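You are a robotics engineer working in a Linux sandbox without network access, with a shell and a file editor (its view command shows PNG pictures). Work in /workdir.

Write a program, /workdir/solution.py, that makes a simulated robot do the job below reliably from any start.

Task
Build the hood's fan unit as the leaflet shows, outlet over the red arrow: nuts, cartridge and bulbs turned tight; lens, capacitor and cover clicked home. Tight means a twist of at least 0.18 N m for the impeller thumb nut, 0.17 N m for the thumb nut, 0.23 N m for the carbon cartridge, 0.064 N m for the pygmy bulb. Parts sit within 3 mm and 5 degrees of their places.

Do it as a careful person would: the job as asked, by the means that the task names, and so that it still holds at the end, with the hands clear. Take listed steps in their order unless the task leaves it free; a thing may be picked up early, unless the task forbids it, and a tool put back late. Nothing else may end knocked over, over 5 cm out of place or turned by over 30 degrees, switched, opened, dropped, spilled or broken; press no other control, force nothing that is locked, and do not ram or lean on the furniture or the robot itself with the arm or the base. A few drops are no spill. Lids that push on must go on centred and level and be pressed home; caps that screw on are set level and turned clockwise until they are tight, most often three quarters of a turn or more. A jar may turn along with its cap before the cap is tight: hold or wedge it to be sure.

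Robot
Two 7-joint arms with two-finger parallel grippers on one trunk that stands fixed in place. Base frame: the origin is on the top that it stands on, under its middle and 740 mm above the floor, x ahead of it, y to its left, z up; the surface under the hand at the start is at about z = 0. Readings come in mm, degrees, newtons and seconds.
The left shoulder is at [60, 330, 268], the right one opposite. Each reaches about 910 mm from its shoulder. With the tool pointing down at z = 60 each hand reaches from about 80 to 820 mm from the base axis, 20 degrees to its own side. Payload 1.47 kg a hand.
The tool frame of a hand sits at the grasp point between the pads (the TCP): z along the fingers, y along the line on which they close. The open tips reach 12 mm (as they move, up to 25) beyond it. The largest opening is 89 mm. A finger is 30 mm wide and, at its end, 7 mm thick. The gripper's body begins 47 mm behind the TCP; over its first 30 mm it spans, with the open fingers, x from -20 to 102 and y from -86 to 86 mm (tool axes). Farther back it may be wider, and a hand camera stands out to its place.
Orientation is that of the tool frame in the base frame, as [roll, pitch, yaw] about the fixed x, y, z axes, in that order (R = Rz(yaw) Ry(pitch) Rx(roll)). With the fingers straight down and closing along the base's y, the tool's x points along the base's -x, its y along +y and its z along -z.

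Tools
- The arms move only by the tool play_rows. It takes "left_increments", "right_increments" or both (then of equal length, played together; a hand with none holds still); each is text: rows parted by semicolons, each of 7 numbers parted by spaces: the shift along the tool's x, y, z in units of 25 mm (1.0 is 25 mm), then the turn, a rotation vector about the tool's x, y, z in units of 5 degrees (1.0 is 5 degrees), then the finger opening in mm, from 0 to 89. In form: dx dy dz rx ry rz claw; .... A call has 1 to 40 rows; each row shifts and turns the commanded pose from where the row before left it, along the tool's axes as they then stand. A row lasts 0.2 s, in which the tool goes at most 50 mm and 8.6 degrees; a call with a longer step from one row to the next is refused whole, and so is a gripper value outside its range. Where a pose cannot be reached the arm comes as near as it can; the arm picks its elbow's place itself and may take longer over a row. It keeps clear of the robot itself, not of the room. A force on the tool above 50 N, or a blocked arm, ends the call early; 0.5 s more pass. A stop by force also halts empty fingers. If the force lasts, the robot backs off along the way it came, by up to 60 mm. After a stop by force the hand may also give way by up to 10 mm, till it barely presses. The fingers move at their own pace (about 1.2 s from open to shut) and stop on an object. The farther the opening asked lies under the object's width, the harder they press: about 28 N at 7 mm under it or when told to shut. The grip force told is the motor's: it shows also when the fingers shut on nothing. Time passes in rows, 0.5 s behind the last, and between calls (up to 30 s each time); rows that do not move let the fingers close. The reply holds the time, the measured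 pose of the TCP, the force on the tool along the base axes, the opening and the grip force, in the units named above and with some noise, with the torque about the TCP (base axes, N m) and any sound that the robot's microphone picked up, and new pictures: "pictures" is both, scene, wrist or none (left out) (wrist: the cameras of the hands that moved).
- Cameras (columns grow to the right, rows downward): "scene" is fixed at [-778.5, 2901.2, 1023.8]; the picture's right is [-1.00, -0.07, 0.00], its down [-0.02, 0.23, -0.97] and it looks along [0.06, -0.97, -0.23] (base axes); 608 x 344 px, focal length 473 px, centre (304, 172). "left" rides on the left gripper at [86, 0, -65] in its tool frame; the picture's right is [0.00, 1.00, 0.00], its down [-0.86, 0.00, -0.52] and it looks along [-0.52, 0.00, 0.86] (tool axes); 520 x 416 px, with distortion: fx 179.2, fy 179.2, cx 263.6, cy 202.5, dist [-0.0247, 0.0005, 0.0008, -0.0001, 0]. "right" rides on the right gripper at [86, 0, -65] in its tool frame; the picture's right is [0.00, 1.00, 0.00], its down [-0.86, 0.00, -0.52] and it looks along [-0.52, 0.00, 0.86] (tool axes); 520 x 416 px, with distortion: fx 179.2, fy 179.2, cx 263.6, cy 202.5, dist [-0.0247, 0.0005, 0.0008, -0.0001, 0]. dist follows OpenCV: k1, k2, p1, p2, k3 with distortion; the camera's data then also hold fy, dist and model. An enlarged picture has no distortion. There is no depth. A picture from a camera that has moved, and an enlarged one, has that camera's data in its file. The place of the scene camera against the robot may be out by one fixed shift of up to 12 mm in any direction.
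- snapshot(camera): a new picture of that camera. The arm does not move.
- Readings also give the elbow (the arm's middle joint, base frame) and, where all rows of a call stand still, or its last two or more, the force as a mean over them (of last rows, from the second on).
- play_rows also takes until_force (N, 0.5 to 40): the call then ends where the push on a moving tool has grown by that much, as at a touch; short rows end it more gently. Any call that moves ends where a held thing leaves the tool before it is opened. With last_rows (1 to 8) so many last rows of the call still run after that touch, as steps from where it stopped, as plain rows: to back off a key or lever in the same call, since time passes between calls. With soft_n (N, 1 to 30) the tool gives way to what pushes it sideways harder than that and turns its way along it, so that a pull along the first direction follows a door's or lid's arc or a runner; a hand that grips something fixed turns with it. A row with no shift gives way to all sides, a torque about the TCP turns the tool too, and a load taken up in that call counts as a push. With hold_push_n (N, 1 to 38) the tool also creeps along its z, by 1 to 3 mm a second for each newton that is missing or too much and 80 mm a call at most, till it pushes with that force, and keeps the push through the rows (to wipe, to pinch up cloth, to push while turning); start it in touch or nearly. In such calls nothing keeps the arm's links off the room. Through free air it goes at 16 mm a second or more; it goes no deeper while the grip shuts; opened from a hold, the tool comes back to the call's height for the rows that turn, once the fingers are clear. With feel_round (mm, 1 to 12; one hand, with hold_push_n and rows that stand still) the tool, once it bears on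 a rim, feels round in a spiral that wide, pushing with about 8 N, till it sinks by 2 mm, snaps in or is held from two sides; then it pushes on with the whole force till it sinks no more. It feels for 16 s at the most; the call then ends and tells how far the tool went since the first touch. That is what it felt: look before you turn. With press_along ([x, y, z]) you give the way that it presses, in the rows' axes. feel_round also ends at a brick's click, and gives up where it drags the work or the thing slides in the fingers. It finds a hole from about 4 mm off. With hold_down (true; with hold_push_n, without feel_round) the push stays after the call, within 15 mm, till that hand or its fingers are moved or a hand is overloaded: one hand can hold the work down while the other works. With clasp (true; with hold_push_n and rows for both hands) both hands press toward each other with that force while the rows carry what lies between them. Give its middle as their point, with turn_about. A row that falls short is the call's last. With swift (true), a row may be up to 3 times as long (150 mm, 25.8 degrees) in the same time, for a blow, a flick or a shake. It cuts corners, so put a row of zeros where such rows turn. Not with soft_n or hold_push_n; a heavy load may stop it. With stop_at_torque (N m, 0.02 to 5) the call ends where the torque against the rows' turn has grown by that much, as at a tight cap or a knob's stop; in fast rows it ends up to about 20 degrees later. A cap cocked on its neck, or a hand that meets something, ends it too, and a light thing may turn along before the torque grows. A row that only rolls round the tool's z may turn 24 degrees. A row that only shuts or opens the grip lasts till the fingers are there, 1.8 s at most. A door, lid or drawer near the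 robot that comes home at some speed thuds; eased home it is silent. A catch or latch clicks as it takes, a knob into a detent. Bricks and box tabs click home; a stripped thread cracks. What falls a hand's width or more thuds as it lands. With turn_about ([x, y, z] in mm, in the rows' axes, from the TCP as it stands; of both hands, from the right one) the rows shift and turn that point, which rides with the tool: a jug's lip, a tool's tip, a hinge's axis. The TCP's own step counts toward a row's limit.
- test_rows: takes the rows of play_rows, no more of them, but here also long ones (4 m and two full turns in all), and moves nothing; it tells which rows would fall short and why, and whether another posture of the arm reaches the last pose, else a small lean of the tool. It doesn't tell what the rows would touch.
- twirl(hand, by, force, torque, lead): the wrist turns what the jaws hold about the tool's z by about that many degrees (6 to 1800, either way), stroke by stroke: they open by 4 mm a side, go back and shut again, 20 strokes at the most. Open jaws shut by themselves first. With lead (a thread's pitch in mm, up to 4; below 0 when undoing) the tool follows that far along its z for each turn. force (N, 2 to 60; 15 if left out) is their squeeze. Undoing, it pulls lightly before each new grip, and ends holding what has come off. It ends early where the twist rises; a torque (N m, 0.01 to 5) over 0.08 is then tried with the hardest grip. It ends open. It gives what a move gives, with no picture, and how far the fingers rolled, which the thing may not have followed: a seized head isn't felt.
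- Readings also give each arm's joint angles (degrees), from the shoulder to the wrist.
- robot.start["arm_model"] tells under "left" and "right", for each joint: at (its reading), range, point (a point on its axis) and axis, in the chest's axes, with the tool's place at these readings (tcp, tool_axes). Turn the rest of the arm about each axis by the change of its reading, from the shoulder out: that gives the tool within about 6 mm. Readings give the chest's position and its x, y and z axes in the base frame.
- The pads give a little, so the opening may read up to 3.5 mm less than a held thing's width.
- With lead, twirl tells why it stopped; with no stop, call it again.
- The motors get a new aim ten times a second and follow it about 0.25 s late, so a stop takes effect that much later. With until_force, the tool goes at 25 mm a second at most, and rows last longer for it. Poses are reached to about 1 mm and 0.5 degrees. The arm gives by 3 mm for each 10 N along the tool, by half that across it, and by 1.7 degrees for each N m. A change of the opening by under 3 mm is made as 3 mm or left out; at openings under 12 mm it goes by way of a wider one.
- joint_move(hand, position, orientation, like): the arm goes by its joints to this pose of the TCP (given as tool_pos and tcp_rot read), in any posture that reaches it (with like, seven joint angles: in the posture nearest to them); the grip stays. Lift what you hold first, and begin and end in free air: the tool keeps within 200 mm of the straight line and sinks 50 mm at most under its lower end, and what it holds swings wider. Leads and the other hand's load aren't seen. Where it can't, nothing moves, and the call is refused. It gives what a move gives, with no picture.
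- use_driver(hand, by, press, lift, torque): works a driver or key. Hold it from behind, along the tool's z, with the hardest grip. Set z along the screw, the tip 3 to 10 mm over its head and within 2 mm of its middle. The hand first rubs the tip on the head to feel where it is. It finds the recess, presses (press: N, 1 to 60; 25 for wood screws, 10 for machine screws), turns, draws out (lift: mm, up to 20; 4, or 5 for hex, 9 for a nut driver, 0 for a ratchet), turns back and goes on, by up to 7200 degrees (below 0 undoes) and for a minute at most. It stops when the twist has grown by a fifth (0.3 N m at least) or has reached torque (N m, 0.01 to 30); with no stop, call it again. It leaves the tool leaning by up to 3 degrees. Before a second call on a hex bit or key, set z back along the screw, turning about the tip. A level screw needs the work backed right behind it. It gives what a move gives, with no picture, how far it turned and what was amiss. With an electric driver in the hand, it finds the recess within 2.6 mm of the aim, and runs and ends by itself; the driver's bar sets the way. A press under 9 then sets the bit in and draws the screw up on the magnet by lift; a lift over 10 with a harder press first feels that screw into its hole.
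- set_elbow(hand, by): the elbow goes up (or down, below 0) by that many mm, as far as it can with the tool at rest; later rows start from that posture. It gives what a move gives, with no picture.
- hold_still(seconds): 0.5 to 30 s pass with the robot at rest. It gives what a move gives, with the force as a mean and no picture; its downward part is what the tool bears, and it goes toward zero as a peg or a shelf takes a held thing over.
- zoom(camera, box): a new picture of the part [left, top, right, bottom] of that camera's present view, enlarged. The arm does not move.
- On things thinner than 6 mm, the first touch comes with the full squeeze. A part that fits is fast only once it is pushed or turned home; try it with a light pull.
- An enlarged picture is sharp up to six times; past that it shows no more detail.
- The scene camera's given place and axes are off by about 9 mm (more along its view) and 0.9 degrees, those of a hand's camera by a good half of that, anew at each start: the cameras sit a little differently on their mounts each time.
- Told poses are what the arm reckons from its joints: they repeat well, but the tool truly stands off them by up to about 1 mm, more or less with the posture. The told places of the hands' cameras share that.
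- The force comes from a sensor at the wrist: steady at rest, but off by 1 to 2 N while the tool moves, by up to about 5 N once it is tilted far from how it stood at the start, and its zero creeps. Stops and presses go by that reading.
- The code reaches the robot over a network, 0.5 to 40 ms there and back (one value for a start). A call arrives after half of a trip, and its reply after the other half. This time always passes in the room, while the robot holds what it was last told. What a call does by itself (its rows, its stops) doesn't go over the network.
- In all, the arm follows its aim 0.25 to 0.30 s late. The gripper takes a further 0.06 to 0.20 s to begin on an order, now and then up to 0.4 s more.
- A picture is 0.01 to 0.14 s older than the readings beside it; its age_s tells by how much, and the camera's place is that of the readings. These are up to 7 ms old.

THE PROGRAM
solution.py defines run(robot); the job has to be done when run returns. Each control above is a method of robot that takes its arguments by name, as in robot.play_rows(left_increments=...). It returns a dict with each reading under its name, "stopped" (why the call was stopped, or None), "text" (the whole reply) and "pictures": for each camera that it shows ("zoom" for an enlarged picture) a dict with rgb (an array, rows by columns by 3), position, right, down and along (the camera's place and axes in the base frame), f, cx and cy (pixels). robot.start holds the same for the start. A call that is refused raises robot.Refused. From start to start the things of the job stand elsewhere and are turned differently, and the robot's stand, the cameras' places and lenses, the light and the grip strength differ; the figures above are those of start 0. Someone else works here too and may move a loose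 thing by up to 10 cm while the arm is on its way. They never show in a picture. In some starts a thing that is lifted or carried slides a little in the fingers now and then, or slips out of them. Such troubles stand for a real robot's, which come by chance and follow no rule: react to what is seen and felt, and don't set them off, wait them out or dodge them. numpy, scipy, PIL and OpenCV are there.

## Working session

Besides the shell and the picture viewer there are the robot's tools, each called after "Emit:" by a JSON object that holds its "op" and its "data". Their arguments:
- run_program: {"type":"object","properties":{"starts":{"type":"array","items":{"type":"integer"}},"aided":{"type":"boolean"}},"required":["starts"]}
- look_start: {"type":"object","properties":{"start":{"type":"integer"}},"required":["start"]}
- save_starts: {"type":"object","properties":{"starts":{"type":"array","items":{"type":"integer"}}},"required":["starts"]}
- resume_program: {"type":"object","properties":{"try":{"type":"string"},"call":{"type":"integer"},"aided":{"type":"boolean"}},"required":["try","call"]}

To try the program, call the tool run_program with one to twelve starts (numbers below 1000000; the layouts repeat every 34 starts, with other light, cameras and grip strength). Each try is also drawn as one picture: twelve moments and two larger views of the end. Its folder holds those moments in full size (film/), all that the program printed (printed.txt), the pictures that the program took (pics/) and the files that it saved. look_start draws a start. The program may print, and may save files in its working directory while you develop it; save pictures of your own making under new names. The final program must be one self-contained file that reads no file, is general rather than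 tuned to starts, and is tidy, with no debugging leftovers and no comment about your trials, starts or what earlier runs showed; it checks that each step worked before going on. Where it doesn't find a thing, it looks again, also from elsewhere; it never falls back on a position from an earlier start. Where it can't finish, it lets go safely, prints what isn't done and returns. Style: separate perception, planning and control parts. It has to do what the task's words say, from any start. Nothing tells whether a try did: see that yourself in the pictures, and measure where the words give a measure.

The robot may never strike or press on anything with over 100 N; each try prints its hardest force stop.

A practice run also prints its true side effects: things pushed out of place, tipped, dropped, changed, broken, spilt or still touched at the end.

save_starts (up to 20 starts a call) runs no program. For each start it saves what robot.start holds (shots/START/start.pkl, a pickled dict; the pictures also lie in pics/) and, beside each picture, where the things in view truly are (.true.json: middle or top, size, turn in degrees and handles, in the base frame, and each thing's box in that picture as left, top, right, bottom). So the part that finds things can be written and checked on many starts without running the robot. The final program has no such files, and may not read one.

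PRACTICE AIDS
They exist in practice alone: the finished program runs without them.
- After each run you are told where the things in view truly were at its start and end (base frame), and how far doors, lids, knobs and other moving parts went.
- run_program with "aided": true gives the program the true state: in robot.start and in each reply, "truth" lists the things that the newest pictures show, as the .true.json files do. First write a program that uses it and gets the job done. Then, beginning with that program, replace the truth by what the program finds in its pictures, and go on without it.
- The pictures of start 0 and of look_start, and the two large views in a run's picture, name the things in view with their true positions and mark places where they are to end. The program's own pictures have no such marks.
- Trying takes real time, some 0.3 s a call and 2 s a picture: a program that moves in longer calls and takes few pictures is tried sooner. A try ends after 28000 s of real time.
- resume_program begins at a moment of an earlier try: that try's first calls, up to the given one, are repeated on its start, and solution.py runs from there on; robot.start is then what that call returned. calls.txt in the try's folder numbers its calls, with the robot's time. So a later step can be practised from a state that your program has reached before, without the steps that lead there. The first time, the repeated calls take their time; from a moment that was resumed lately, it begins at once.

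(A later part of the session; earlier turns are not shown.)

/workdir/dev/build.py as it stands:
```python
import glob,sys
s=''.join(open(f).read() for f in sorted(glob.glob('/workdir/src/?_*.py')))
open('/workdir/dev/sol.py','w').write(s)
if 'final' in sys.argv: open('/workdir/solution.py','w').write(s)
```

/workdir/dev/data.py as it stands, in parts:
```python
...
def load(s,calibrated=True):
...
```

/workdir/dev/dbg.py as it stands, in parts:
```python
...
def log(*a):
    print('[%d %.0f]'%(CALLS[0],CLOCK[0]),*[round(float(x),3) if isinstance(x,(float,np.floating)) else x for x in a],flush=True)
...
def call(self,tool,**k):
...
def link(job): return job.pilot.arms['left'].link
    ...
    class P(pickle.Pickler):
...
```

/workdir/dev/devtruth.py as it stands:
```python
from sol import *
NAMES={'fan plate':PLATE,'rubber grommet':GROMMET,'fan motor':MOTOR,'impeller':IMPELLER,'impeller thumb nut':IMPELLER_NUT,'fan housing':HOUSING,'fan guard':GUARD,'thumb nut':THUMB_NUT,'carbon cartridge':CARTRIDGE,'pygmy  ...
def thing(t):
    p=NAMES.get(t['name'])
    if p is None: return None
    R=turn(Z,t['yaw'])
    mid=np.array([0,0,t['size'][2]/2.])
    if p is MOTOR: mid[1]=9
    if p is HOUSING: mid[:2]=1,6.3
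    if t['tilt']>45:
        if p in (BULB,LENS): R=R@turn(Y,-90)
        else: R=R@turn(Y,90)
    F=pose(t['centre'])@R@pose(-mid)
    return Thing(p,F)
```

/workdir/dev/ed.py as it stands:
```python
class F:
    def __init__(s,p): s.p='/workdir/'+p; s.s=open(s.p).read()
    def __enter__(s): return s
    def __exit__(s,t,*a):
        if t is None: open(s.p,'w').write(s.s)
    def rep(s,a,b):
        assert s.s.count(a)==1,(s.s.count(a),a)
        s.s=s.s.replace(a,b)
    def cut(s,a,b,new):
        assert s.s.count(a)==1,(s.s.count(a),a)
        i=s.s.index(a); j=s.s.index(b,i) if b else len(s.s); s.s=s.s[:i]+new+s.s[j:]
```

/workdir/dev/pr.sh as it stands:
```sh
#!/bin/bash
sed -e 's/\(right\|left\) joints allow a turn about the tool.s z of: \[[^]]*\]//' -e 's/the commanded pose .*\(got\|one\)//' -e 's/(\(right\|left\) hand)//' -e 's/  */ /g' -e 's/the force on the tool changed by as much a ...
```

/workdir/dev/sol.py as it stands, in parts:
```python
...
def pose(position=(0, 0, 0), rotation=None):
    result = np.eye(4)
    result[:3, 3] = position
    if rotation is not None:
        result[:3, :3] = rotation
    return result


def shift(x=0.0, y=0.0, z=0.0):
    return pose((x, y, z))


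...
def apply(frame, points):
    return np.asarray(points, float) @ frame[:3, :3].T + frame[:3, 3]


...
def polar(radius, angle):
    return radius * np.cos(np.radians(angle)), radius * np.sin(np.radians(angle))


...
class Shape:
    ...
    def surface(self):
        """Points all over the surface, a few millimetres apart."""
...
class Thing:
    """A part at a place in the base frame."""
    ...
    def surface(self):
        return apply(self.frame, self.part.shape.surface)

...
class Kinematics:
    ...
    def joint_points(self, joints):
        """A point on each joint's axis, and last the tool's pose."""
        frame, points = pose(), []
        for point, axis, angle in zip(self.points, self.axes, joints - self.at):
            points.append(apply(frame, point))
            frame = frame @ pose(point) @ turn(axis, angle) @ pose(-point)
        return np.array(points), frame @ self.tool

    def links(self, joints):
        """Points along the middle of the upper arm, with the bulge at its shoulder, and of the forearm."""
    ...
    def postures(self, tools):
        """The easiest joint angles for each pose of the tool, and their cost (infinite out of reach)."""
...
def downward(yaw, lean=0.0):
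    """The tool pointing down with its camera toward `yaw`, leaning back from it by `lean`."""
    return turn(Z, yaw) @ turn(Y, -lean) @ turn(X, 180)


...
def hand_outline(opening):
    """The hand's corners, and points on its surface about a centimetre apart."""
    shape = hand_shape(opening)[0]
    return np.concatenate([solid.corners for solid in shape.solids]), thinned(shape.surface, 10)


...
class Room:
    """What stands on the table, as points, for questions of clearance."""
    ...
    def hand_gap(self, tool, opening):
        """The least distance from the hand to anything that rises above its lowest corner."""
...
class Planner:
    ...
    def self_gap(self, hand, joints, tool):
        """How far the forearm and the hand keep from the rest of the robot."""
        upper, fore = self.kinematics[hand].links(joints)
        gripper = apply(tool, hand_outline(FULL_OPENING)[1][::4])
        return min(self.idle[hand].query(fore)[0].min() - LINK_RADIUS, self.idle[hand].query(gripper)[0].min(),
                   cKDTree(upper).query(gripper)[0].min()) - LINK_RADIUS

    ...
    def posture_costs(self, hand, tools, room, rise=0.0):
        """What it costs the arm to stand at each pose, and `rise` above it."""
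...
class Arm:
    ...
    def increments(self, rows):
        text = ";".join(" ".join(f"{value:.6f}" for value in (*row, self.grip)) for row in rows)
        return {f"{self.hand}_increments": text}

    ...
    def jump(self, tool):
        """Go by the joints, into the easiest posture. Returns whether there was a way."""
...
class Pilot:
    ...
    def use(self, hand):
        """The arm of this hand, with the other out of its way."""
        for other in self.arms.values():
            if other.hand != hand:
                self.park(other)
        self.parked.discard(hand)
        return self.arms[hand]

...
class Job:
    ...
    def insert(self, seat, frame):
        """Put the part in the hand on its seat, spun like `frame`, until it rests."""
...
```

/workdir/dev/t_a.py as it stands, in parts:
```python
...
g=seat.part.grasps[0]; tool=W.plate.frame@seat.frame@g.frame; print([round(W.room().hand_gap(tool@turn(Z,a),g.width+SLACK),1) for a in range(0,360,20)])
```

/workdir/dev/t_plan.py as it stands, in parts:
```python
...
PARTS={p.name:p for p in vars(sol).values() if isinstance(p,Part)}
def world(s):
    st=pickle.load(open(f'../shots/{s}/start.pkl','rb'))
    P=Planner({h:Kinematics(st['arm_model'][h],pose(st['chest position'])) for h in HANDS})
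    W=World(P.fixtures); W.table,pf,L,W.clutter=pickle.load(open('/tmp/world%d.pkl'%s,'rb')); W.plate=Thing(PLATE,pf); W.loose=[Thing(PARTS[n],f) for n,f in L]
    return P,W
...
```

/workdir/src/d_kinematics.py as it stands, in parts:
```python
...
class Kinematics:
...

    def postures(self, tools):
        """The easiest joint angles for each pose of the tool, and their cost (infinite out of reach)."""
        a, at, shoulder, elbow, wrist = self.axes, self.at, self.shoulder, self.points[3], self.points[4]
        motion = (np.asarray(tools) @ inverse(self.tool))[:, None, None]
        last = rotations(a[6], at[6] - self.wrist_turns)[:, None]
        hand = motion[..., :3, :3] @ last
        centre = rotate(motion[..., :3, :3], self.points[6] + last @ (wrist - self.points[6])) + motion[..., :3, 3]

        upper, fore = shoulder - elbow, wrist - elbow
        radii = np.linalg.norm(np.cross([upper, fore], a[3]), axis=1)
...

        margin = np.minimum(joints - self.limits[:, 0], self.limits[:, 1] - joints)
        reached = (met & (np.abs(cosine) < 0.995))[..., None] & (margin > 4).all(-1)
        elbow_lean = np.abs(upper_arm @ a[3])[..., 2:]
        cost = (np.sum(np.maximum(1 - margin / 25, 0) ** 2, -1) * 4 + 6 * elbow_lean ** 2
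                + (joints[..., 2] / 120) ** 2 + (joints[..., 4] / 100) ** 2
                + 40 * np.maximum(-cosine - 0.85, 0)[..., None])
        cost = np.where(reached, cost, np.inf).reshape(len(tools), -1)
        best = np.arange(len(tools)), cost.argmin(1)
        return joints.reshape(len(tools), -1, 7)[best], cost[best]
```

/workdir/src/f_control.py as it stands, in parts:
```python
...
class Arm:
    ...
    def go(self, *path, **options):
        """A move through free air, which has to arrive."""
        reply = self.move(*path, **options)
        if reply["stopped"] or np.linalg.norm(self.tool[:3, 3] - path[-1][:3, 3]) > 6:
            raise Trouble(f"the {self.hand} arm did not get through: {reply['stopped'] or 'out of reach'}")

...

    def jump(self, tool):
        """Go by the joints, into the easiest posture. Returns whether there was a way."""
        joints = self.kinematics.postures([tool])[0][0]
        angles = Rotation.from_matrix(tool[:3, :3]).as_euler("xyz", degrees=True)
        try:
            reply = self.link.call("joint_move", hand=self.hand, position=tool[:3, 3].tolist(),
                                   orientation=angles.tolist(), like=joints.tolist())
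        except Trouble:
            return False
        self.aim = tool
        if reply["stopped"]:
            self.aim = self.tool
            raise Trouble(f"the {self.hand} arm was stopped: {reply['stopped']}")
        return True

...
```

```bash
cd /workdir && for s in 3 5 7; do echo "--- $s"; dev/pr.sh 028_start$s 170 | grep -v -E "turned|sighted|stroke|SAVED" | grep -E "mount|pushed|again|no glide|STOP|REF|fitted|HEARD" | head -48; done
```

```text
--- 3
[63 43] mount left -150.0 150.0 [-1.02 1.02 -3.76] [-0.45 -0.17 -0.32] 0.937
[90 66] mount right -150.0 150.0 [ 0.19 5.5 -0.71] [ 0.21 -0.11 0.15] 0.916
[109 103] pushed 4 0 [-0.28 -0.25 17.97] [-0.1 -0.1 0.3]
[110 105] pushed 8 0 [ 0.32 -0.35 16.67] [ 0.3 0.1 -0.2]
[111 108] STOPPED stopped in row 3 : it sank and bears again, or is held from two sides; 
[112 109] pushed 8 3 [-0.28 0.35 11.17] [0.5 0. 0.8]
[120 115] pushed 4 0 [ 0.98 -0.55 18.21] [-0.2 0. 0.8]
[121 116] pushed 8 0 [ 0.98 -0.45 18.21] [-0.2 0.2 1.3]
[122 121] STOPPED stopped in row 3 : it sank and bears again, or is held from two sides; 
[123 122] pushed 8 5 [-0.82 0.15 0.71] [-0.1 0.2 0.7]
[126 125] fitted grommet 1 True [-0.01 0.18 0.87] 0.969 65
[144 148] pushed 4 0 [0. 0.04 4.8 ] [-0.2 0.1 -0.1]
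[145 149] pushed 8 0 [-0.3 0.34 -1. ] [-0.3 -0.1 0.5]
[148 152] fitted grommet 2 True [ 0.34 0.2 -1.5 ] 0.976 41
[166 175] pushed 4 0 [-0.03 0.05 17.72] [-0.2 0. 1. ]
[167 177] pushed 8 0 [ 0.37 -0.45 16.32] [0. 0. 0.5]
[168 180] STOPPED stopped in row 3 : it sank and bears again, or is held from two sides; 
[169 181] pushed 8 3 [-1.03 0.75 9.82] [-0.2 -0.2 0.6]
[176 186] pushed 4 0 [-0.33 0.29 13.85] [-0.2 0.6 0.2]
[177 188] pushed 8 0 [-0.83 0.49 11.75] [-0.4 0.5 0.2]
[178 195] STOPPED stopped in row 3 : it sank and bears again, or is held from two sides; 
[179 196] pushed 8 5 [-1.13 0.19 8.75] [-0.5 0.8 0.2]
[188 204] pushed 4 0 [-0.68 0.22 12.07] [-0.2 0.3 -0.3]
[189 205] pushed 8 0 [-0.78 0.42 9.47] [ 0.1 0.8 -1.1]
[190 210] STOPPED stopped in row 3 : it sank and bears again, or is held from two sides; 
[191 211] pushed 8 7 [-1.08 0.52 2.77] [ 0.3 0.5 -1.5]
grommet 3: the grommet 3 doesn't go in; looking again
[221 251] pushed 4 0 [ 0.02 -0.26 18.1 ] [ 0.2 0.3 -0.2]
[222 253] pushed 8 0 [-1.08 0.34 -0.7 ] [0.1 0.3 0.2]
[225 256] fitted grommet 3 True [-0.05 -0.34 0.4 ] 0.953 43
motor: the left arm did not get through: out of reach; looking again
motor: the left arm did not get through: out of reach; looking again
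motor: the left arm did not get through: out of reach; looking again
motor: the left arm did not get through: out of reach; looking again
motor: the left arm did not get through: out of reach; looking again
motor: the left arm did not get through: out of reach; looking again
motor: the left arm did not get through: out of reach; looking again
Gave up: the motor couldn't be fitted
--- 5
[63 47] mount left -150.0 150.0 [-2.14 4.15 -1.36] [-0.37 -0.07 -0.08] 0.936
[90 70] mount right -150.0 150.0 [ -0.43 0. -15.92] [-0.22 0.12 0.07] 0.906
[108 109] pushed 4 0 [-0.14 0.15 -0.63] [-0.2 -0.3 0.6]
[111 112] fitted grommet 1 True [ 0.28 -0.23 -0.99] 0.976 41
[130 133] pushed 4 0 [ 0.33 -0.19 18.79] [-0.1 -0.3 0.6]
[131 135] pushed 8 0 [ 1.33 0.31 13.19] [ 2. 1.9 -0.6]
[132 144] STOPPED stopped in row 3 : it sank and bears again, or is held from two sides; 
[133 146] pushed 8 3 [ 0.83 -0.29 12.89] [0.2 0. 1. ]
[140 151] pushed 4 0 [ 0.58 0.18 13.54] [ 0.6 -0.1 0.8]
[141 152] pushed 8 0 [ 0.58 0.18 13.34] [0.6 0. 0.7]
[142 159] STOPPED stopped in row 3 : it sank and bears again, or is held from two sides; 
[143 160] pushed 8 5 [ 0.28 -0.52 13.14] [0.1 0.1 0.9]
[150 165] pushed 4 0 [ 0.25 -0.19 13.36] [-0.3 -0.1 0.4]
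[151 166] pushed 8 0 [ 0.15 -0.19 13.26] [-0.1 0. 0.6]
[152 174] STOPPED stopped in row 3 : it sank and bears again, or is held from two sides; 
[153 175] pushed 8 7 [-0.75 -1.19 12.46] [-0.1 0.3 0.8]
grommet 2: the grommet 2 doesn't go in; looking again
[164 191] no glide True
[189 226] pushed 4 0 [-0.04 -0.51 17.87] [-0.4 0. 0.2]
[190 228] pushed 8 0 [ 0.06 -0.11 11.37] [ 0. -0.2 0.9]
[191 234] STOPPED stopped in row 3 : it sank and bears again, or is held from two sides; 
[192 235] pushed 8 3 [-1.34 -0.51 -2.63] [ 0.1 -0.1 1. ]
[195 238] fitted grommet 2 True [-0.22 0.26 0.87] 0.952 62
[216 270] pushed 4 0 [ 0.49 -0.16 19.71] [-0.1 0. 0.2]
[217 271] pushed 8 0 [ 0.49 0.04 19.11] [-0.1 -0.2 -0.3]
[218 276] STOPPED stopped in row 3 : it sank and bears again, or is held from two sides; 
[219 276] pushed 8 3 [-0.51 -1.16 -0.99] [-1.9 1.4 5.3]
[222 280] fitted grommet 3 True [-0.01 0.18 1.14] 0.969 64
[241 310] pushed 4 0 [ 0.27 -0.26 -0.4 ] [ 0. 0. -2.6]
[244 313] fitted motor True [0.44 0.06 0.3 ] 0.798 327
[257 330] no glide False
[266 342] pushed 4 0 [-0.09 0.83 7.29] [-0.5 0.1 0.3]
[267 343] pushed 8 0 [ 0.21 0.33 -0.11] [-1.4 -1.1 5.4]
[270 346] fitted impeller True [ 0.13 -0.45 -0.1 ] 0.919 297
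[290 370] pushed 4 0 [ 0.04 -0. 5.36] [ 0.4 -0.6 0.7]
[342 455] fitted impeller nut True [-0.3 0.25 -1.17] 0.947 94
[362 490] pushed 4 0 [-0.14 -0.81 0.56] [ 0.1 0.1 -2.5]
[365 492] fitted housing True [ 0.26 -0.21 0.85] 0.939 790
[385 520] pushed 4 0 [ 0.08 -0.17 0.73] [ 0.2 0.2 -0.9]
[388 523] fitted guard True [0.24 0.4 0.01] 0.901 332
thumb nut 1: the right arm did not get through: out of reach; looking again
thumb nut 1: the right arm did not get through: out of reach; looking again
thumb nut 1: the right arm did not get through: out of reach; looking again
thumb nut 1: the right arm did not get through: out of reach; looking again
thumb nut 1: the right arm did not get through: out of reach; looking again
thumb nut 1: the right arm did not get through: out of reach; looking again
thumb nut 1: the right arm did not get through: out of reach; looking again
Gave up: the thumb nut 1 couldn't be fitted
--- 7
[63 48] mount left -150.0 150.0 [-6.31 0.82 -2.14] [-0.06 -0.01 -0.39] 0.9
[90 73] mount right -150.0 150.0 [ 6.44 -3. -12.92] [ 0.07 0.37 -0.36] 0.929
[142 140] pushed 4 0 [ 0.91 -0.21 6.31] [ 2.5 0.9 -1.7]
[143 141] pushed 8 0 [ 1.01 0.19 -0.59] [ 3.1 -0.7 2.1]
[146 144] fitted grommet 1 True [-0.3 -0.07 -0.75] 0.976 41
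[164 164] pushed 4 0 [ 0.4 -0.01 18.84] [-0.4 -0.5 0.1]
[165 165] pushed 8 0 [-0.1 -0.41 17.94] [ 0. -0.1 -0.1]
[166 174] STOPPED stopped in row 3 : it sank and bears again, or is held from two sides; 
[167 175] pushed 8 3 [-0.9 0.19 -2.56] [ 0.4 -0.3 0.5]
[170 178] fitted grommet 2 True [-0.05 -0.13 0.68] 0.919 62
[188 202] pushed 4 0 [ 0.44 0.34 18.98] [-0.6 0.1 0.2]
[189 204] pushed 8 0 [ 0.14 0.54 -0.12] [-2. -1.7 6.1]
[192 207] fitted grommet 3 True [ 0.1 -0.32 -0.31] 0.976 41
[211 229] pushed 4 0 [0.04 0.18 0.22] [ 0. 0.8 -4.3]
[214 232] fitted motor True [ 0.04 0.16 -0.72] 0.774 323
[234 259] pushed 4 0 [ 0.06 0.79 -0.17] [-0.5 -0.4 0.4]
[237 262] fitted impeller True [ 0.12 0.57 -0.76] 0.857 300
[259 294] pushed 4 0 [ 0.67 -0.05 5.87] [0.1 0.3 0.9]
[310 380] fitted impeller nut True [-0.04 -0.17 -0.48] 0.851 94
[329 409] pushed 4 0 [ 0.07 -0.99 0.64] [-0.4 0.2 -2. ]
[332 412] fitted housing True [ 0.2 -0.78 0.4 ] 0.882 693
[351 436] pushed 4 0 [ 0.83 -0.08 0.28] [ 0.2 -0.1 -0.1]
[354 439] fitted guard True [0.75 0. 0.48] 0.888 330
[358 446] no glide False
thumb nut 1: the right arm found no way down; looking again
[366 452] no glide False
thumb nut 1: the right arm found no way down; looking again
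[374 458] no glide False
thumb nut 1: the right arm found no way down; looking again
[382 465] no glide False
thumb nut 1: the right arm found no way down; looking again
[390 472] no glide False
thumb nut 1: the right arm found no way down; looking again
[398 478] no glide False
thumb nut 1: the right arm found no way down; looking again
[406 485] no glide False
thumb nut 1: the right arm found no way down; looking again
Gave up: the thumb nut 1 couldn't be fitted
```

```bash
cd /workdir && cat > solution.py <<'EOF'
import sys
sys.path.insert(0,'/workdir/dev')
from dbg import *
def run(robot):
    job=sol.Job(robot); P=job.pilot; pl=P.planner
    arm=P.use('right'); out=[]
    sh=arm.kinematics.shoulder
    n=0
    for az in (-60,):
      for yaw in range(0,360,45):
        for lean in (0,20,-20):
            d=np.array([*polar(1,az),0])
            far=pose(sh*[1,1,0]+300*d+25*Z)@downward(az+yaw,lean)
            if not arm.jump(shift(z=200)@far): log('no jump',yaw,lean); continue
            path=[shift(*(-r*d))@shift(z=200)@far for r in (0,)]
            for z in (25,110):
                a=shift(z=z-25)@far
                rows=arm.rows([a],300,8)
                n0=len(rows)
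                step=np.r_[(-7*d)@a[:3,:3]/25,0,0,0]
                r=arm.link.call('test_rows',**arm.increments(rows+[step]*34))
                if n<3: print(r['text'][:1500]); n+=1
                out.append((az,yaw,lean,z,n0,r['text'],arm.joints))
    pickle.dump(out,open('oracle.pkl','wb'))
EOF
```

```text
(no output)
```

Emit:
{"op": "run_program", "data": {"starts": [7]}}

```text
start 7: the program ran to its end; ended at 46 s after 73 calls; force stops 0; side effects: none; picture: runs/029_start7/film.png
truly, at the start (base frame, mm): fan plate middle [339.0, -117.0, 60.0], turned -89.0 degrees; rubber grommet middle [265.0, 105.0, 5.0], turned -70.0 degrees; rubber grommet middle [348.0, 193.0, 5.0], turned -121.0 degrees; rubber grommet middle [263.0, 153.0, 5.0], turned -160.0 degrees; fan motor middle [112.0, 151.0, 30.0], turned -13.0 degrees; impeller middle [234.0, 332.0, 18.0], turned -84.0 degrees; fan housing middle [464.0, 155.0, 45.0], turned -91.0 degrees; fan guard middle [259.0, -392.0, 11.0], turned -176.0 degrees; impeller thumb nut middle [441.0, 384.0, 14.0], turned 29.0 degrees; thumb nut middle [230.0, -550.0, 9.0], turned -117.0 degrees; carbon cartridge middle [483.0, -353.0, 20.0], turned -91.0 degrees; pygmy bulb middle [533.0, 12.0, 33.0], turned -98.0 degrees; pygmy bulb middle [525.0, -43.0, 33.0], turned -98.0 degrees; lamp lens middle [483.0, -496.0, 25.0], turned 65.0 degrees; capacitor middle [527.0, -230.0, 12.0], turned -78.0 degrees; terminal cover middle [527.0, -127.0, 11.0], turned 115.0 degrees
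truly, at the end (base frame, mm): fan plate middle [339.0, -117.0, 60.0], turned -89.0 degrees; rubber grommet middle [265.0, 105.0, 5.0], turned -70.0 degrees; rubber grommet middle [348.0, 193.0, 5.0], turned -121.0 degrees; rubber grommet middle [263.0, 153.0, 5.0], turned -160.0 degrees; impeller middle [234.0, 332.0, 18.0], turned -84.0 degrees; fan housing middle [464.0, 155.0, 45.0], turned -91.0 degrees; fan guard middle [259.0, -392.0, 11.0], turned -176.0 degrees; impeller thumb nut middle [441.0, 384.0, 14.0], turned 29.0 degrees; thumb nut middle [230.0, -550.0, 9.0], turned -117.0 degrees; thumb nut middle [27.0, -448.0, 9.0], turned 59.0 degrees; carbon cartridge middle [483.0, -353.0, 20.0], turned -91.0 degrees; pygmy bulb middle [533.0, 12.0, 33.0], turned -98.0 degrees; pygmy bulb middle [525.0, -43.0, 33.0], turned -98.0 degrees; lamp lens middle [483.0, -496.0, 25.0], turned 65.0 degrees; capacitor middle [527.0, -230.0, 12.0], turned -78.0 degrees; terminal cover middle [527.0, -127.0, 11.0], turned 115.0 degrees
right hand would fall short: row 19, 20, 21, 22, 23, 24, 25, 26, 27, 28, 29, 30, 31, 32, 33, 34, 35 (row 19: the arm would meet the robot's body; short by 7.0 mm and 0.0 degrees; no clear posture reaches the last pose from here)
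right hand would fall short: row 26, 27, 28, 29, 30, 31, 32, 33, 34, 35 (row 26: joint 2, 4 at its end (1 is at the shoulder); short by 6.0 mm and 0.0 degrees; no clear posture reaches the last pose from here)
right hand would fall short: row 14, 17, 18, 19, 20, 21, 22, 23, 24, 25, 26, 27, 28, 29, 30, 31, 32, 33, 34, 35 (row 14: the arm would meet the robot's body; short by 7.0 mm and 0.0 degrees; no clear posture reaches the last pose from here)
```

```bash
cd /workdir/dev && cat > /tmp/o.py <<'EOF'
import re,pickle
from t_plan import *
P,W=world(7); K=P.kinematics['right']; sh=K.shoulder
print(K.limits.T, K.points.round(), sh)
room=Room(np.concatenate([t.surface() for t in P.fixtures]))
for az,yaw,lean,z,n0,text,j in pickle.load(open('../runs/029_start7/oracle.pkl','rb')):
    m=re.search(r'short: ([\d, ]+)\(row \d+: ([^;]*);',text)
    rows=[int(x) for x in m.group(1).split(',')] if m else []
    first=rows[0] if rows else 99
    r=300-7*(first-n0)
    d=np.array([*polar(1,az),0])
    T=lambda r: pose(sh*[1,1,0]+r*d+z*Z)@downward(az+yaw,lean)
    rs=np.arange(300,60,-7.); tools=[T(x) for x in rs]
    c=P.posture_costs('right',tools,room); ok=[x for x,t,cc in zip(rs,tools,c) if cc<np.inf and room.hand_gap(t,45)>1.5]
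    q,cc=K.postures([T(r)]); up,fore=K.links(q[0]); g=apply(T(r),hand_outline(89)[1])
    print(yaw,lean,z,'robot r',r,len(rows)-(n0+34-first+1),m and m.group(2)[:28],'| mine',min(ok),'| handgap %.0f col %.0f selfgap %.0f'%(room.hand_gap(T(r),89),np.linalg.norm(g[:,:2]-sh[:2],axis=1).min(),P.self_gap('right',q[0],T(r))),q[0],cc)
EOF
cp /tmp/o.py t_a.py; OMP_NUM_THREADS=1 python t_a.py
```

```text
[[-175. -116. -175.   -3. -175.  -95. -175.]
 [ 175.  118.  175.  181.  175.  178.  175.]] [[  60. -330.  268.]
 [  60. -330.  268.]
 [ -15. -536.  462.]
 [  26. -524.  491.]
 [ 312. -328.  548.]
 [ 312. -328.  548.]
 [ 370. -278.  451.]] [  60. -330.  268.]
0 0 25 robot r -386 63 None | mine 118.0 | handgap -28 col 275 selfgap 201 [  56.   19.   60.  145.  -34.   30. -155.] [1.]
0 0 110 robot r -386 63 None | mine 118.0 | handgap -6 col 275 selfgap 158 [ 42. -22.  78. 143.  30.  46. 158.] [2.]Traceback (most recent call last):
  File "/workdir/dev/t_a.py", line 16, in <module>
    print(yaw,lean,z,'robot r',r,len(rows)-(n0+34-first+1),m and m.group(2)[:28],'| mine',min(ok),'| handgap %.0f col %.0f selfgap %.0f'%(room.hand_gap(T(r),89),np.linalg.norm(g[:,:2]-sh[:2],axis=1).min(),P.self_gap('right',q[0],T(r))),q[0],cc)
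                                                                                          ~~~^^^^
ValueError: min() iterable argument is empty
```

```bash
cd /workdir/dev && sed -i 's/min(ok)/min(ok,default=0)/; s/rows\[0\] if rows else 99/rows[0] if rows else n0+35/' t_a.py && OMP_NUM_THREADS=1 python t_a.py | cut -c1-170; python - <<'E'
import pickle
d=pickle.load(open('../runs/029_start7/oracle.pkl','rb'))
for x in d[:4]: print(x[:5],x[5][:300],x[6])
E
```

```text
[[-175. -116. -175.   -3. -175.  -95. -175.]
 [ 175.  118.  175.  181.  175.  178.  175.]] [[  60. -330.  268.]
 [  60. -330.  268.]
 [ -15. -536.  462.]
 [  26. -524.  491.]
 [ 312. -328.  548.]
 [ 312. -328.  548.]
 [ 370. -278.  451.]] [  60. -330.  268.]
0 0 25 robot r 55 0 None | mine 118.0 | handgap -33 col 4 selfgap -35 [ 130.  158.    4.  182.    4.  200. -170.] [inf]
0 0 110 robot r 55 0 None | mine 118.0 | handgap -33 col 4 selfgap -38 [ -29.  -53.  -11.  177.  169.  -56. -150.] [8.]
0 20 25 robot r 55 0 None | mine 0 | handgap -13 col 2 selfgap -26 [ 155.  106.  -79.  203.  -90.  -90. -170.] [inf]
0 20 110 robot r 55 0 None | mine 195.0 | handgap -13 col 2 selfgap -49 [ -55.  144.  174.  186.   -0.  158. -170.] [inf]
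0 -20 25 robot r 55 0 None | mine 0 | handgap -12 col 31 selfgap -18 [-132.   18.   82.  167.  155.  -33. -142.] [4.]
0 -20 110 robot r 55 0 None | mine 90.0 | handgap -11 col 31 selfgap -4 [   7.  -34.  -51.  167.  160.  -57. -140.] [5.]
45 0 25 robot r 55 0 None | mine 174.0 | handgap -32 col 3 selfgap -36 [ 171.  152.   21.  184.   25.  203. -170.] [inf]
45 0 110 robot r 55 0 None | mine 188.0 | handgap -32 col 3 selfgap -47 [ -91.  -53.   11.  177. -169.  -56.  105.] [8.]
45 20 25 robot r 55 0 None | mine 0 | handgap -32 col 3 selfgap -38 [ 150.  121.   80.  203.   90. -103. -170.] [inf]
45 20 110 robot r 55 0 None | mine 160.0 | handgap -33 col 3 selfgap -49 [  -6.  135. -161.  187.   22.  148. -170.] [inf]
45 -20 25 robot r 55 0 None | mine 0 | handgap -20 col 24 selfgap -22 [-104.   15.   86.  170.  150.  -33. -152.] [5.]
45 -20 110 robot r 55 0 None | mine 97.0 | handgap -20 col 24 selfgap -13 [  32.  -35.  -47.  169.  155.  -60. -152.] [5.]
90 0 25 robot r 55 0 None | mine 132.0 | handgap -32 col 3 selfgap -47 [-151.  133.   40.  191.   48.  219. -170.] [inf]
90 0 110 robot r 55 0 None | mine 132.0 | handgap -32 col 3 selfgap -38 [-29. -53. -11. 177. 169. -56. 120.] [8.]
90 20 25 robot r 55 0 None | mine 0 | handgap -32 col 2 selfgap -25 [ 149.   -8.   77.  175. -152.  -29.  -12.] [5.]
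90 20 110 robot r 55 0 None | mine 160.0 | handgap -32 col 2 selfgap -38 [-150.  -31.   20.  173. -161.  -57.    2.] [6.]
90 -20 25 robot r 55 0 None | mine 0 | handgap -32 col 3 selfgap 3 [  94.  -15.  -77.  177.  144.  -32. -155.] [6.]
90 -20 110 robot r 55 0 None | mine 132.0 | handgap -32 col 3 selfgap -37 [  65.  -46.  -43.  176.  151.  -66. -155.] [7.]
135 0 25 robot r 55 0 None | mine 125.0 | handgap -32 col 3 selfgap -34 [-118.   97.   87.  203.   90.  -97. -170.] [inf]
135 0 110 robot r 55 0 None | mine 125.0 | handgap -32 col 3 selfgap -41 [-29. -53. -11. 177. 169. -56.  75.] [8.]
135 20 25 robot r 55 0 None | mine 0 | handgap -20 col 24 selfgap 28 [ -18.   13.  -82.  170. -153.  -32.  -22.] [4.]
135 20 110 robot r 55 0 None | mine 125.0 | handgap -20 col 24 selfgap -41 [-144.  -30.   42.  169. -159.  -58.  -20.] [5.]
135 -20 25 robot r 55 0 None | mine 0 | handgap -33 col 3 selfgap -31 [-101.  136.   18.  183.   24.  202. -170.] [inf]
135 -20 110 robot r 55 0 None | mine 160.0 | handgap -33 col 3 selfgap -48 [ 179.  176.  -65.  182.   20.  159. -170.] [inf]
180 0 25 robot r 55 0 None | mine 174.0 | handgap -33 col 4 selfgap -36 [ -27.   99.  -86.  203.  -90. -100. -170.] [inf]
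180 0 110 robot r 55 0 None | mine 181.0 | handgap -33 col 4 selfgap -45 [-29. -53. -11. 177. 169. -56.  30.] [8.]
180 20 25 robot r 55 0 None | mine 0 | handgap -7 col 3 selfgap -18 [-132.   18.   82.  167.  155.  -33.   38.] [4.]
180 20 110 robot r 55 0 None | mine 146.0 | handgap -7 col 3 selfgap -37 [  7. -34. -51. 167. 160. -57.  40.] [5.]
180 -20 25 robot r 55 0 None | mine 0 | handgap -16 col 2 selfgap -47 [ -54.  128.   -1.  186.    3.  205. -170.] [inf]
180 -20 110 robot r 55 0 None | mine 202.0 | handgap -15 col 2 selfgap -49 [ -92.  175.  -41.  185.    0.  159. -170.] [inf]
225 0 25 robot r 55 0 None | mine 125.0 | handgap -32 col 4 selfgap -24 [  12.   95.  -89.  197.  -90.  -95. -170.] [inf]
225 0 110 robot r 55 0 None | mine 125.0 | handgap -32 col 4 selfgap -51 [-29. -53. -11. 177. 169. -56. -15.] [8.]
225 20 25 robot r 55 0 None | mine 0 | handgap -20 col 24 selfgap -18 [-102.   13.   82.  170.  153.  -32.   22.] [4.]
225 20 110 robot r 55 0 None | mine 104.0 | handgap -20 col 24 selfgap -19 [ 24. -30. -42. 169. 159. -58.  20.] [5.]
225 -20 25 robot r 55 0 None | mine 0 | handgap -32 col 3 selfgap -27 [  -9.  139.  -19.  181.  -14.  200. -170.] [inf]
225 -20 110 robot r 55 0 None | mine 160.0 | handgap -33 col 3 selfgap -47 [ -67.  176.  -77.  181.  -16.  161. -170.] [inf]
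270 0 25 robot r 55 0 None | mine 132.0 | handgap -32 col 4 selfgap -34 [  48.  144.  -30.  188.  -37.  209. -170.] [inf]
270 0 110 robot r 55 0 None | mine 132.0 | handgap -32 col 4 selfgap -49 [-29. -53. -11. 177. 169. -56. -60.] [8.]
270 20 25 robot r 55 0 None | mine 0 | handgap -32 col 2 selfgap 7 [ 90.  -7. -77. 175. 154. -29.  10.] [5.]
270 20 110 robot r 55 0 None | mine 132.0 | handgap -32 col 2 selfgap -35 [ 38. -33. -26. 174. 159. -58.   2.] [5.]
270 -20 25 robot r 55 0 None | mine 0 | handgap -32 col 3 selfgap -22 [ 146.  -15.   77.  177. -144.  -32.  155.] [6.]
270 -20 110 robot r 55 0 None | mine 153.0 | handgap -32 col 3 selfgap -35 [-121.  -28.   -0.  172. -169.  -54. -160.] [7.]
315 0 25 robot r 55 0 None | mine 125.0 | handgap -32 col 4 selfgap -30 [  87.  156.  -14.  183.  -16.  201. -170.] [inf]
315 0 110 robot r 55 0 None | mine 125.0 | handgap -32 col 4 selfgap -51 [ -29.  -53.  -11.  177.  169.  -56. -105.] [8.]
315 20 25 robot r 55 0 None | mine 0 | handgap -33 col 2 selfgap -25 [ 106.  115.  -77.  198.  -90.  -98. -170.] [inf]
315 20 110 robot r 55 0 None | mine 160.0 | handgap -33 col 2 selfgap -48 [-102.  137.  150.  185.  -23.  153. -170.] [inf]
315 -20 25 robot r 55 0 None | mine 0 | handgap -20 col 24 selfgap 28 [ -16.   15.  -86.  170. -150.  -33.  152.] [5.]
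315 -20 110 robot r 55 0 None | mine 111.0 | handgap -20 col 24 selfgap -52 [-152.  -35.   47.  169. -155.  -60.  152.] [5.]
(-60, 0, 0, 25, 1) right hand would fall short: row 19, 20, 21, 22, 23, 24, 25, 26, 27, 28, 29, 30, 31, 32, 33, 34, 35 (row 19: the arm would meet the robot's body; short by 7.0 mm and 0.0 degrees; no clear posture reaches the last pose from here) [-58.4 -34.1  -1.3 148.   -0.9  66.1   0.8]
(-60, 0, 0, 110, 1) right hand would fall short: row 26, 27, 28, 29, 30, 31, 32, 33, 34, 35 (row 26: joint 2, 4 at its end (1 is at the shoulder); short by 6.0 mm and 0.0 degrees; no clear posture reaches the last pose from here) [-58.4 -34.1  -1.3 148.   -0.9  66.1   0.8]
(-60, 0, 20, 25, 1) right hand would fall short: row 14, 17, 18, 19, 20, 21, 22, 23, 24, 25, 26, 27, 28, 29, 30, 31, 32, 33, 34, 35 (row 14: the arm would meet the robot's body; short by 7.0 mm and 0.0 degrees; no clear posture reaches the last pose from here) [-58.6 -53.3  -1.5 164.9  -1.6  48.3   1.3]
(-60, 0, 20, 110, 1) right hand would fall short: row 10, 11, 12, 13, 14, 15, 16, 17, 18, 19, 20, 21, 22, 23, 24, 25, 26, 27, 28, 29, 30, 31, 32, 33, 34, 35 (row 10: joint 2, 4 at its end (1 is at the shoulder); short by 5.0 mm and 0.0 degrees; no clear posture reaches the last pose from here) [-58.6 -53.3  -1.5 164.9  -1.6  48.3   1.3]
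```

```bash
cd /workdir/dev && cat > t_a.py <<'EOF'
import re,pickle
from t_plan import *
P,W=world(7); K=P.kinematics['right']; sh=K.shoulder
room=Room(np.concatenate([t.surface() for t in P.fixtures]))
for az,yaw,lean,z,n0,text,j in pickle.load(open('../runs/029_start7/oracle.pkl','rb')):
    if z>30 and lean: continue
    m=re.search(r'short: row ([\d, ]+)\(row \d+: ([^;]*);',text)
    rows=[int(x) for x in m.group(1).split(',')] if m else []
    first=rows[0] if rows else n0+35
    r=300-7*(first-n0)
    d=np.array([*polar(1,az),0])
    T=lambda r: pose(sh*[1,1,0]+r*d+z*Z)@downward(az+yaw,lean)
    rs=np.arange(300,60,-7.); tools=[T(x) for x in rs]
    c=P.posture_costs('right',tools,room); ok=[x for x,t,cc in zip(rs,tools,c) if cc<np.inf and room.hand_gap(t,45)>1.5]
    q,cc=K.postures([T(r)]); g=apply(T(r),hand_outline(89)[1])
    print(yaw,lean,z,'r',r,m and m.group(2)[:16],'| mine',min(ok,default=0),'col %.0f self %.0f'%(np.linalg.norm(g[:,:2]-sh[:2],axis=1).min(),P.self_gap('right',q[0],T(r))),(q[0]-[az,0,0,0,0,0,0])[:6].astype(int).tolist(),'%.1f'%cc[0])
EOF
OMP_NUM_THREADS=1 python t_a.py | cut -c1-170
```

```text
0 0 25 r 174 the arm would me | mine 118.0 col 117 self 76 [91, -13, -78, 161, 147, -24] 3.1
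0 0 110 r 125 joint 2, 4 at it | mine 118.0 col 68 self 23 [51, -37, -32, 166, 154, -49] 4.0
0 20 25 r 209 the arm would me | mine 0 col 92 self 53 [-2, -13, 20, 171, 150, -2] 3.9
0 -20 25 r 90 the arm would me | mine 0 col 65 self 14 [-61, 20, 71, 160, 152, -35] 3.6
45 0 25 r 174 the arm would me | mine 174.0 col 111 self 8 [-90, -12, 79, 161, -149, -24] 3.1
45 0 110 r 125 joint 2, 4 at it | mine 188.0 col 62 self -24 [-51, -37, 32, 166, -154, -49] 4.0
45 20 25 r 209 joint 4 at its e | mine 0 col 112 self 63 [-37, 0, -7, 172, -111, -21] 2.9
45 -20 25 r 111 the arm would me | mine 0 col 67 self 25 [-38, 20, 70, 161, 141, -39] 3.4
90 0 25 r 174 the arm would me | mine 132.0 col 87 self 76 [91, -13, -78, 161, 147, -24] 3.1
90 0 110 r 146 the arm would me | mine 132.0 col 59 self 42 [53, -32, -36, 162, 153, -47] 3.5
90 20 25 r 146 joint 4 at its e | mine 0 col 62 self 69 [-32, 6, -10, 162, -146, -29] 2.4
90 -20 25 r 167 the arm would me | mine 0 col 81 self 89 [57, 9, -20, 158, 152, -28] 2.5
135 0 25 r 174 the arm would me | mine 125.0 col 110 self 79 [91, -13, -78, 161, 147, -24] 3.1
135 0 110 r 125 joint 2, 4 at it | mine 125.0 col 62 self 8 [51, -37, -32, 166, 154, -49] 4.0
135 20 25 r 125 the arm would me | mine 0 col 75 self 80 [20, 14, -47, 157, -151, -36] 2.7
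135 -20 25 r 216 joint 4 at its e | mine 0 col 119 self 84 [116, 6, -73, 167, 123, -16] 2.9
180 0 25 r 202 the arm would me | mine 174.0 col 91 self 42 [-69, 12, 80, 155, 150, -25] 3.0
180 0 110 r 181 the arm would me | mine 181.0 col 70 self 38 [61, -26, -46, 156, 153, -45] 3.2
180 20 25 r 174 the arm would me | mine 0 col 95 self 70 [-51, -25, 61, 169, 30, 49] 2.7
180 -20 25 r 279 the arm would me | mine 0 col 142 self 72 [-52, -5, 70, 161, 130, -1] 2.3
225 0 25 r 181 the arm would me | mine 125.0 col 118 self 90 [96, -14, -83, 160, 145, -25] 3.1
225 0 110 r 132 joint 4, 7 at it | mine 125.0 col 73 self 19 [53, -36, -34, 165, 153, -48] 3.8
225 20 25 r 118 joint 4, 7 at it | mine 0 col 72 self 56 [-20, 13, 48, 158, 151, -35] 2.7
225 -20 25 r 209 joint 4 at its e | mine 0 col 118 self 53 [-50, 0, 4, 172, -111, -21] 3.3
270 0 25 r 174 the arm would me | mine 132.0 col 87 self 81 [91, -13, -78, 161, 147, -24] 3.1
270 0 110 r 146 the arm would me | mine 132.0 col 59 self 39 [53, -32, -36, 162, 153, -47] 3.5
270 20 25 r 167 the arm would me | mine 0 col 83 self 90 [19, 8, 19, 159, 142, -30] 2.1
270 -20 25 r 146 joint 4 at its e | mine 0 col 61 self 36 [-67, 7, 27, 161, -153, -27] 2.9
315 0 25 r 174 the arm would me | mine 125.0 col 113 self 80 [91, -13, -78, 161, 147, -24] 3.1
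315 0 110 r 125 joint 2, 4 at it | mine 125.0 col 65 self 12 [51, -37, -32, 166, 154, -49] 4.0
315 20 25 r 216 joint 4 at its e | mine 0 col 121 self 84 [83, 1, -39, 170, 112, -21] 2.7
315 -20 25 r 104 the arm would me | mine 0 col 63 self 71 [40, 21, -73, 162, -140, -39] 3.4
```

```bash
cd /workdir/dev && cat > t_b.py <<'EOF'
from t_plan import *
import collections
D=collections.defaultdict(list)
for s in range(34):
    st=pickle.load(open('/tmp/world%d.pkl'%s,'rb'))
    for n,f in st[2]:
        m=Thing(PARTS[n],f).middle
        d=sorted(np.hypot(m[0]-60,m[1]-y) for y in (-330,330))
        if d[0]<235: D[n].append((int(d[0]),s,int(d[1])))
for n in D: print(n,sorted(D[n]))
EOF
OMP_NUM_THREADS=1 python t_b.py; cat > t_b.py <<'EOF'
import re,pickle
from t_plan import *
P,W=world(7); K=P.kinematics['right']; sh=K.shoulder
K.limits=K.limits.astype(float); K.limits[4]=-100,100; K.limits[3,1]+=20;K.limits[1,0]-=20
for az,yaw,lean,z,n0,text,j in pickle.load(open('../runs/029_start7/oracle.pkl','rb')):
    m=re.search(r'short: row ([\d, ]+)\(row \d+: ([^;]*);',text)
    rows=[int(x) for x in m.group(1).split(',')] if m else []
    first=rows[0] if rows else n0+35
    r=300-7*(first-n0)
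    d=np.array([*polar(1,az),0])
    T=lambda r: pose(sh*[1,1,0]+r*d+z*Z)@downward(az+yaw,lean)
    q,cc=K.postures([T(r)]); g=apply(T(r),hand_outline(89)[1]); pts=K.joint_points(q[0])[0]
    w=pts[4]-sh; f=apply(T(r),[0,0,-247])-sh
    if yaw<=180: print(yaw,lean,z,'r',r,m and m.group(2)[:10],'col %.0f wrist %.0f,%.0f flange %.0f,%.0f self %.0f'%(np.linalg.norm(g[:,:2]-sh[:2],axis=1).min(),np.hypot(*w[:2]),w[2],np.hypot(*f[:2]),f[2],P.self_gap('right',q[0],T(r))),(q[0]-[az,0,0,0,0,0,0])[:6].astype(int).tolist(),'%.1f'%cc[0])
EOF
OMP_NUM_THREADS=1 python t_b.py
```

```text
burner crown [(143, 23, 684), (168, 21, 588), (169, 14, 589), (197, 0, 649), (198, 31, 648), (199, 3, 648), (201, 20, 743), (201, 30, 745), (202, 17, 746)]
grommet [(90, 30, 631), (91, 19, 575), (101, 10, 753), (112, 25, 651), (116, 20, 580), (117, 10, 634), (120, 12, 543), (126, 30, 542), (128, 26, 756), (130, 17, 540), (131, 21, 542), (135, 2, 585), (142, 13, 562), (144, 12, 520), (147, 18, 590), (151, 4, 644), (152, 13, 509), (155, 15, 642), (156, 6, 583), (156, 19, 509), (156, 23, 504), (161, 22, 503), (168, 20, 726), (171, 11, 505), (177, 32, 641), (178, 17, 755), (182, 31, 815), (186, 10, 690), (196, 5, 561), (203, 19, 496), (205, 9, 495), (218, 1, 647), (219, 13, 443), (220, 23, 827), (226, 27, 880), (233, 16, 603)]
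thumb nut [(97, 6, 677), (125, 7, 781), (125, 9, 543), (129, 18, 531), (132, 33, 571), (133, 10, 541), (145, 5, 779), (149, 19, 744), (152, 27, 559), (155, 13, 506), (162, 17, 563), (166, 13, 538), (173, 1, 833), (179, 3, 541), (179, 21, 485), (182, 19, 702), (190, 20, 567), (191, 21, 473), (196, 6, 849), (205, 14, 472), (210, 30, 451), (217, 20, 449)]
guard [(178, 25, 700), (183, 22, 615), (189, 28, 762), (192, 16, 646), (194, 2, 801), (205, 12, 861), (206, 4, 770), (208, 7, 750), (219, 29, 836), (225, 5, 681), (229, 9, 752), (230, 15, 852), (233, 18, 652)]
impeller nut [(116, 8, 591), (118, 12, 608), (127, 10, 534), (144, 2, 586), (155, 33, 711), (156, 16, 559), (175, 22, 682), (178, 9, 519), (179, 24, 615), (187, 4, 600), (190, 5, 490), (200, 25, 471), (228, 13, 434)]
motor [(117, 4, 542), (122, 31, 782), (131, 3, 790), (136, 23, 796), (139, 17, 780), (162, 30, 758), (167, 20, 813), (184, 19, 698), (191, 7, 474), (197, 28, 468), (213, 6, 446), (215, 16, 454), (231, 13, 602)]
impeller [(154, 14, 809), (163, 12, 510), (171, 7, 686), (178, 9, 707), (193, 33, 828), (194, 19, 830), (197, 5, 731), (203, 6, 717), (207, 22, 852), (216, 24, 468), (216, 29, 596), (223, 8, 601), (225, 16, 821), (229, 4, 473), (232, 28, 624)]
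lens [(170, 18, 824), (174, 32, 832), (205, 26, 454)]
capacitor [(161, 32, 750)]
0 0 25 r 174 the arm wo col 117 wrist 98,4 flange 174,4 self 76 [0, -37, 0, 188, 0, 29] 1.0
0 0 110 r 125 joint 2, 4 col 68 wrist 49,89 flange 125,89 self 22 [0, -95, 0, 187, 0, 87] 0.9
0 20 25 r 209 the arm wo col 92 wrist 82,-32 flange 125,-11 self 53 [53, -21, -24, 190, 65, -20] 1.9
0 20 110 r 237 joint 2, 4 col 120 wrist 81,48 flange 153,74 self 69 [0, -68, 0, 189, 0, 39] 1.1
0 -20 25 r 90 the arm wo col 65 wrist 103,15 flange 174,-11 self 68 [0, -41, 0, 187, 0, 54] 0.8
0 -20 110 r 90 the arm wo col 65 wrist 103,100 flange 174,74 self 27 [0, -63, 0, 179, 0, 84] 0.1
45 0 25 r 174 the arm wo col 111 wrist 98,4 flange 174,4 self 79 [0, -37, 0, 188, 0, 29] 1.0
45 0 110 r 125 joint 2, 4 col 62 wrist 49,89 flange 125,89 self 8 [0, -95, 0, 187, 0, 87] 0.9
45 20 25 r 209 joint 4 at col 112 wrist 111,-4 flange 161,-11 self 77 [-1, -27, 4, 185, 66, 16] 1.0
45 20 110 r 195 joint 2, 4 col 99 wrist 73,66 flange 148,74 self 48 [-19, -77, 0, 188, 20, 62] 1.0
45 -20 25 r 111 the arm wo col 67 wrist 109,13 flange 181,-11 self 74 [15, -37, 1, 185, -11, 49] 0.6
45 -20 110 r 111 the arm wo col 67 wrist 109,98 flange 181,74 self 38 [19, -60, -1, 178, -9, 80] 0.1
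90 0 25 r 174 the arm wo col 87 wrist 98,4 flange 174,4 self 76 [0, -37, 0, 188, 0, 29] 1.0
90 0 110 r 146 the arm wo col 59 wrist 70,89 flange 146,89 self 39 [0, -80, 0, 185, 0, 75] 0.5
90 20 25 r 146 joint 4 at col 62 wrist 98,7 flange 169,-11 self 71 [-22, -39, 2, 188, 30, 42] 1.1
90 20 110 r 146 the arm wo col 62 wrist 94,89 flange 169,74 self 36 [-28, -66, 1, 181, 19, 75] 0.3
90 -20 25 r 167 the arm wo col 81 wrist 118,7 flange 187,-11 self 88 [17, -30, 0, 184, -32, 37] 0.5
90 -20 110 r 146 the arm wo col 60 wrist 94,89 flange 169,74 self 41 [28, -66, -1, 181, -19, 75] 0.3
135 0 25 r 174 the arm wo col 110 wrist 98,4 flange 174,4 self 79 [0, -37, 0, 188, 0, 29] 1.0
135 0 110 r 125 joint 2, 4 col 62 wrist 49,89 flange 125,89 self 8 [0, -95, 0, 187, 0, 87] 0.9
135 20 25 r 125 the arm wo col 75 wrist 122,12 flange 194,-11 self 77 [-4, -32, -16, 183, 0, 46] 0.5
135 20 110 r 111 the arm wo col 64 wrist 109,97 flange 181,74 self -0 [-14, -61, -5, 178, 4, 80] 0.1
135 -20 25 r 216 joint 4 at col 119 wrist 117,-4 flange 167,-11 self 74 [-3, -25, 1, 184, -64, 14] 0.9
135 -20 110 r 181 joint 2, 4 col 85 wrist 60,67 flange 135,74 self 35 [24, -88, -3, 190, -23, 72] 1.3
180 0 25 r 202 the arm wo col 91 wrist 137,4 flange 202,4 self 92 [-24, -29, 41, 180, 41, 29] 1.2
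180 0 110 r 181 the arm wo col 70 wrist 113,89 flange 181,89 self 32 [-20, -65, 27, 179, 27, 66] 1.9
180 20 25 r 174 the arm wo col 95 wrist 195,13 flange 258,-11 self 70 [-51, -25, 61, 169, 30, 49] 1.6
180 20 110 r 139 the arm wo col 60 wrist 158,98 flange 223,74 self 13 [-28, -50, 32, 170, 20, 76] 1.8
180 -20 25 r 279 the arm wo col 142 wrist 136,-34 flange 195,-11 self 120 [57, -9, -44, 179, 39, -16] 0.5
180 -20 110 r 272 the arm wo col 135 wrist 125,50 flange 188,74 self 101 [-13, -48, 27, 180, 37, 28] 1.4
```

```bash
cd /workdir/dev && cat > /tmp/e.py <<'EOF'
import sys; sys.path.insert(0,'/workdir/dev')
from ed import F
with F('src/d_kinematics.py') as f:
    f.rep('''    def postures(self, tools):
        """The easiest joint angles for each pose of the tool, and their cost (infinite out of reach)."""''',
'''    def postures(self, tools, like=None):
        """For each pose of the tool: the easiest joint angles, or those most `like` some, and their cost."""''')
    f.rep('''        best = np.arange(len(tools)), cost.argmin(1)
        return joints.reshape(len(tools), -1, 7)[best], cost[best]''',
'''        joints = joints.reshape(len(tools), -1, 7)
        unlike = 0 if like is None else np.sum(((joints - like) / 30) ** 2, -1)
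        best = np.arange(len(tools)), (cost + unlike).argmin(1)
        return joints[best], cost[best]''')
with F('src/f_control.py') as f:
    f.rep('''    def jump(self, tool):
        """Go by the joints, into the easiest posture. Returns whether there was a way."""
        joints = self.kinematics.postures([tool])[0][0]''','''    def jump(self, tool, like=None):
        """Go by the joints, into the easiest posture or one `like` another. Returns whether there was a way."""
        joints = self.kinematics.postures([tool], like)[0][0]''')
EOF
python /tmp/e.py; python build.py; cd ..; cat > solution.py <<'EOF'
import sys,re
sys.path.insert(0,'/workdir/dev')
from dbg import *
def run(robot):
    job=sol.Job(robot); P=job.pilot; pl=P.planner
    arm=P.use('right'); K=arm.kinematics
    sh=K.shoulder; room=Room(np.concatenate([t.surface() for t in pl.fixtures]))
    az=-60; d=np.array([*polar(1,az),0])
    for r in (105,125,150,180,210):
      for yaw,lean in ((0,0),(90,0),(-60,0),(135,0),(0,-15),(0,-30),(180,15),(180,30),(45,-20),(90,20)):
            T=pose(sh*[1,1,0]+r*d+33*Z)@downward(az+yaw,lean)
            c=pl.posture_costs('right',[T],room,40)[0]
            if c==np.inf or room.hand_gap(T,45)<1.5: continue
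            q=K.postures([T])[0][0]
            res=''
            for h in (270,220,170):
                if arm.jump(shift(z=h-33)@T,q): break
            else: log(r,yaw,lean,'no jump'); continue
            rows=arm.rows([T],15,8)
            t=arm.link.call('test_rows',**arm.increments(rows))['text']
            m=re.search(r'\(row (\d+): ([^;]*);.*; ([^;]*)\)',t)
            j=arm.joints
            if not m:
                arm.go(shift(z=50)@T); j2=arm.joints; arm.go(shift(z=250)@T)
            print(r,yaw,lean,'h',h,'c %.1f'%c,q.astype(int).tolist(),j.astype(int).tolist(),(int(m.group(1)),len(rows),m.group(2)[:20],m.group(3)[:30]) if m else j2.astype(int).tolist())
EOF
```

```text
(no output)
```

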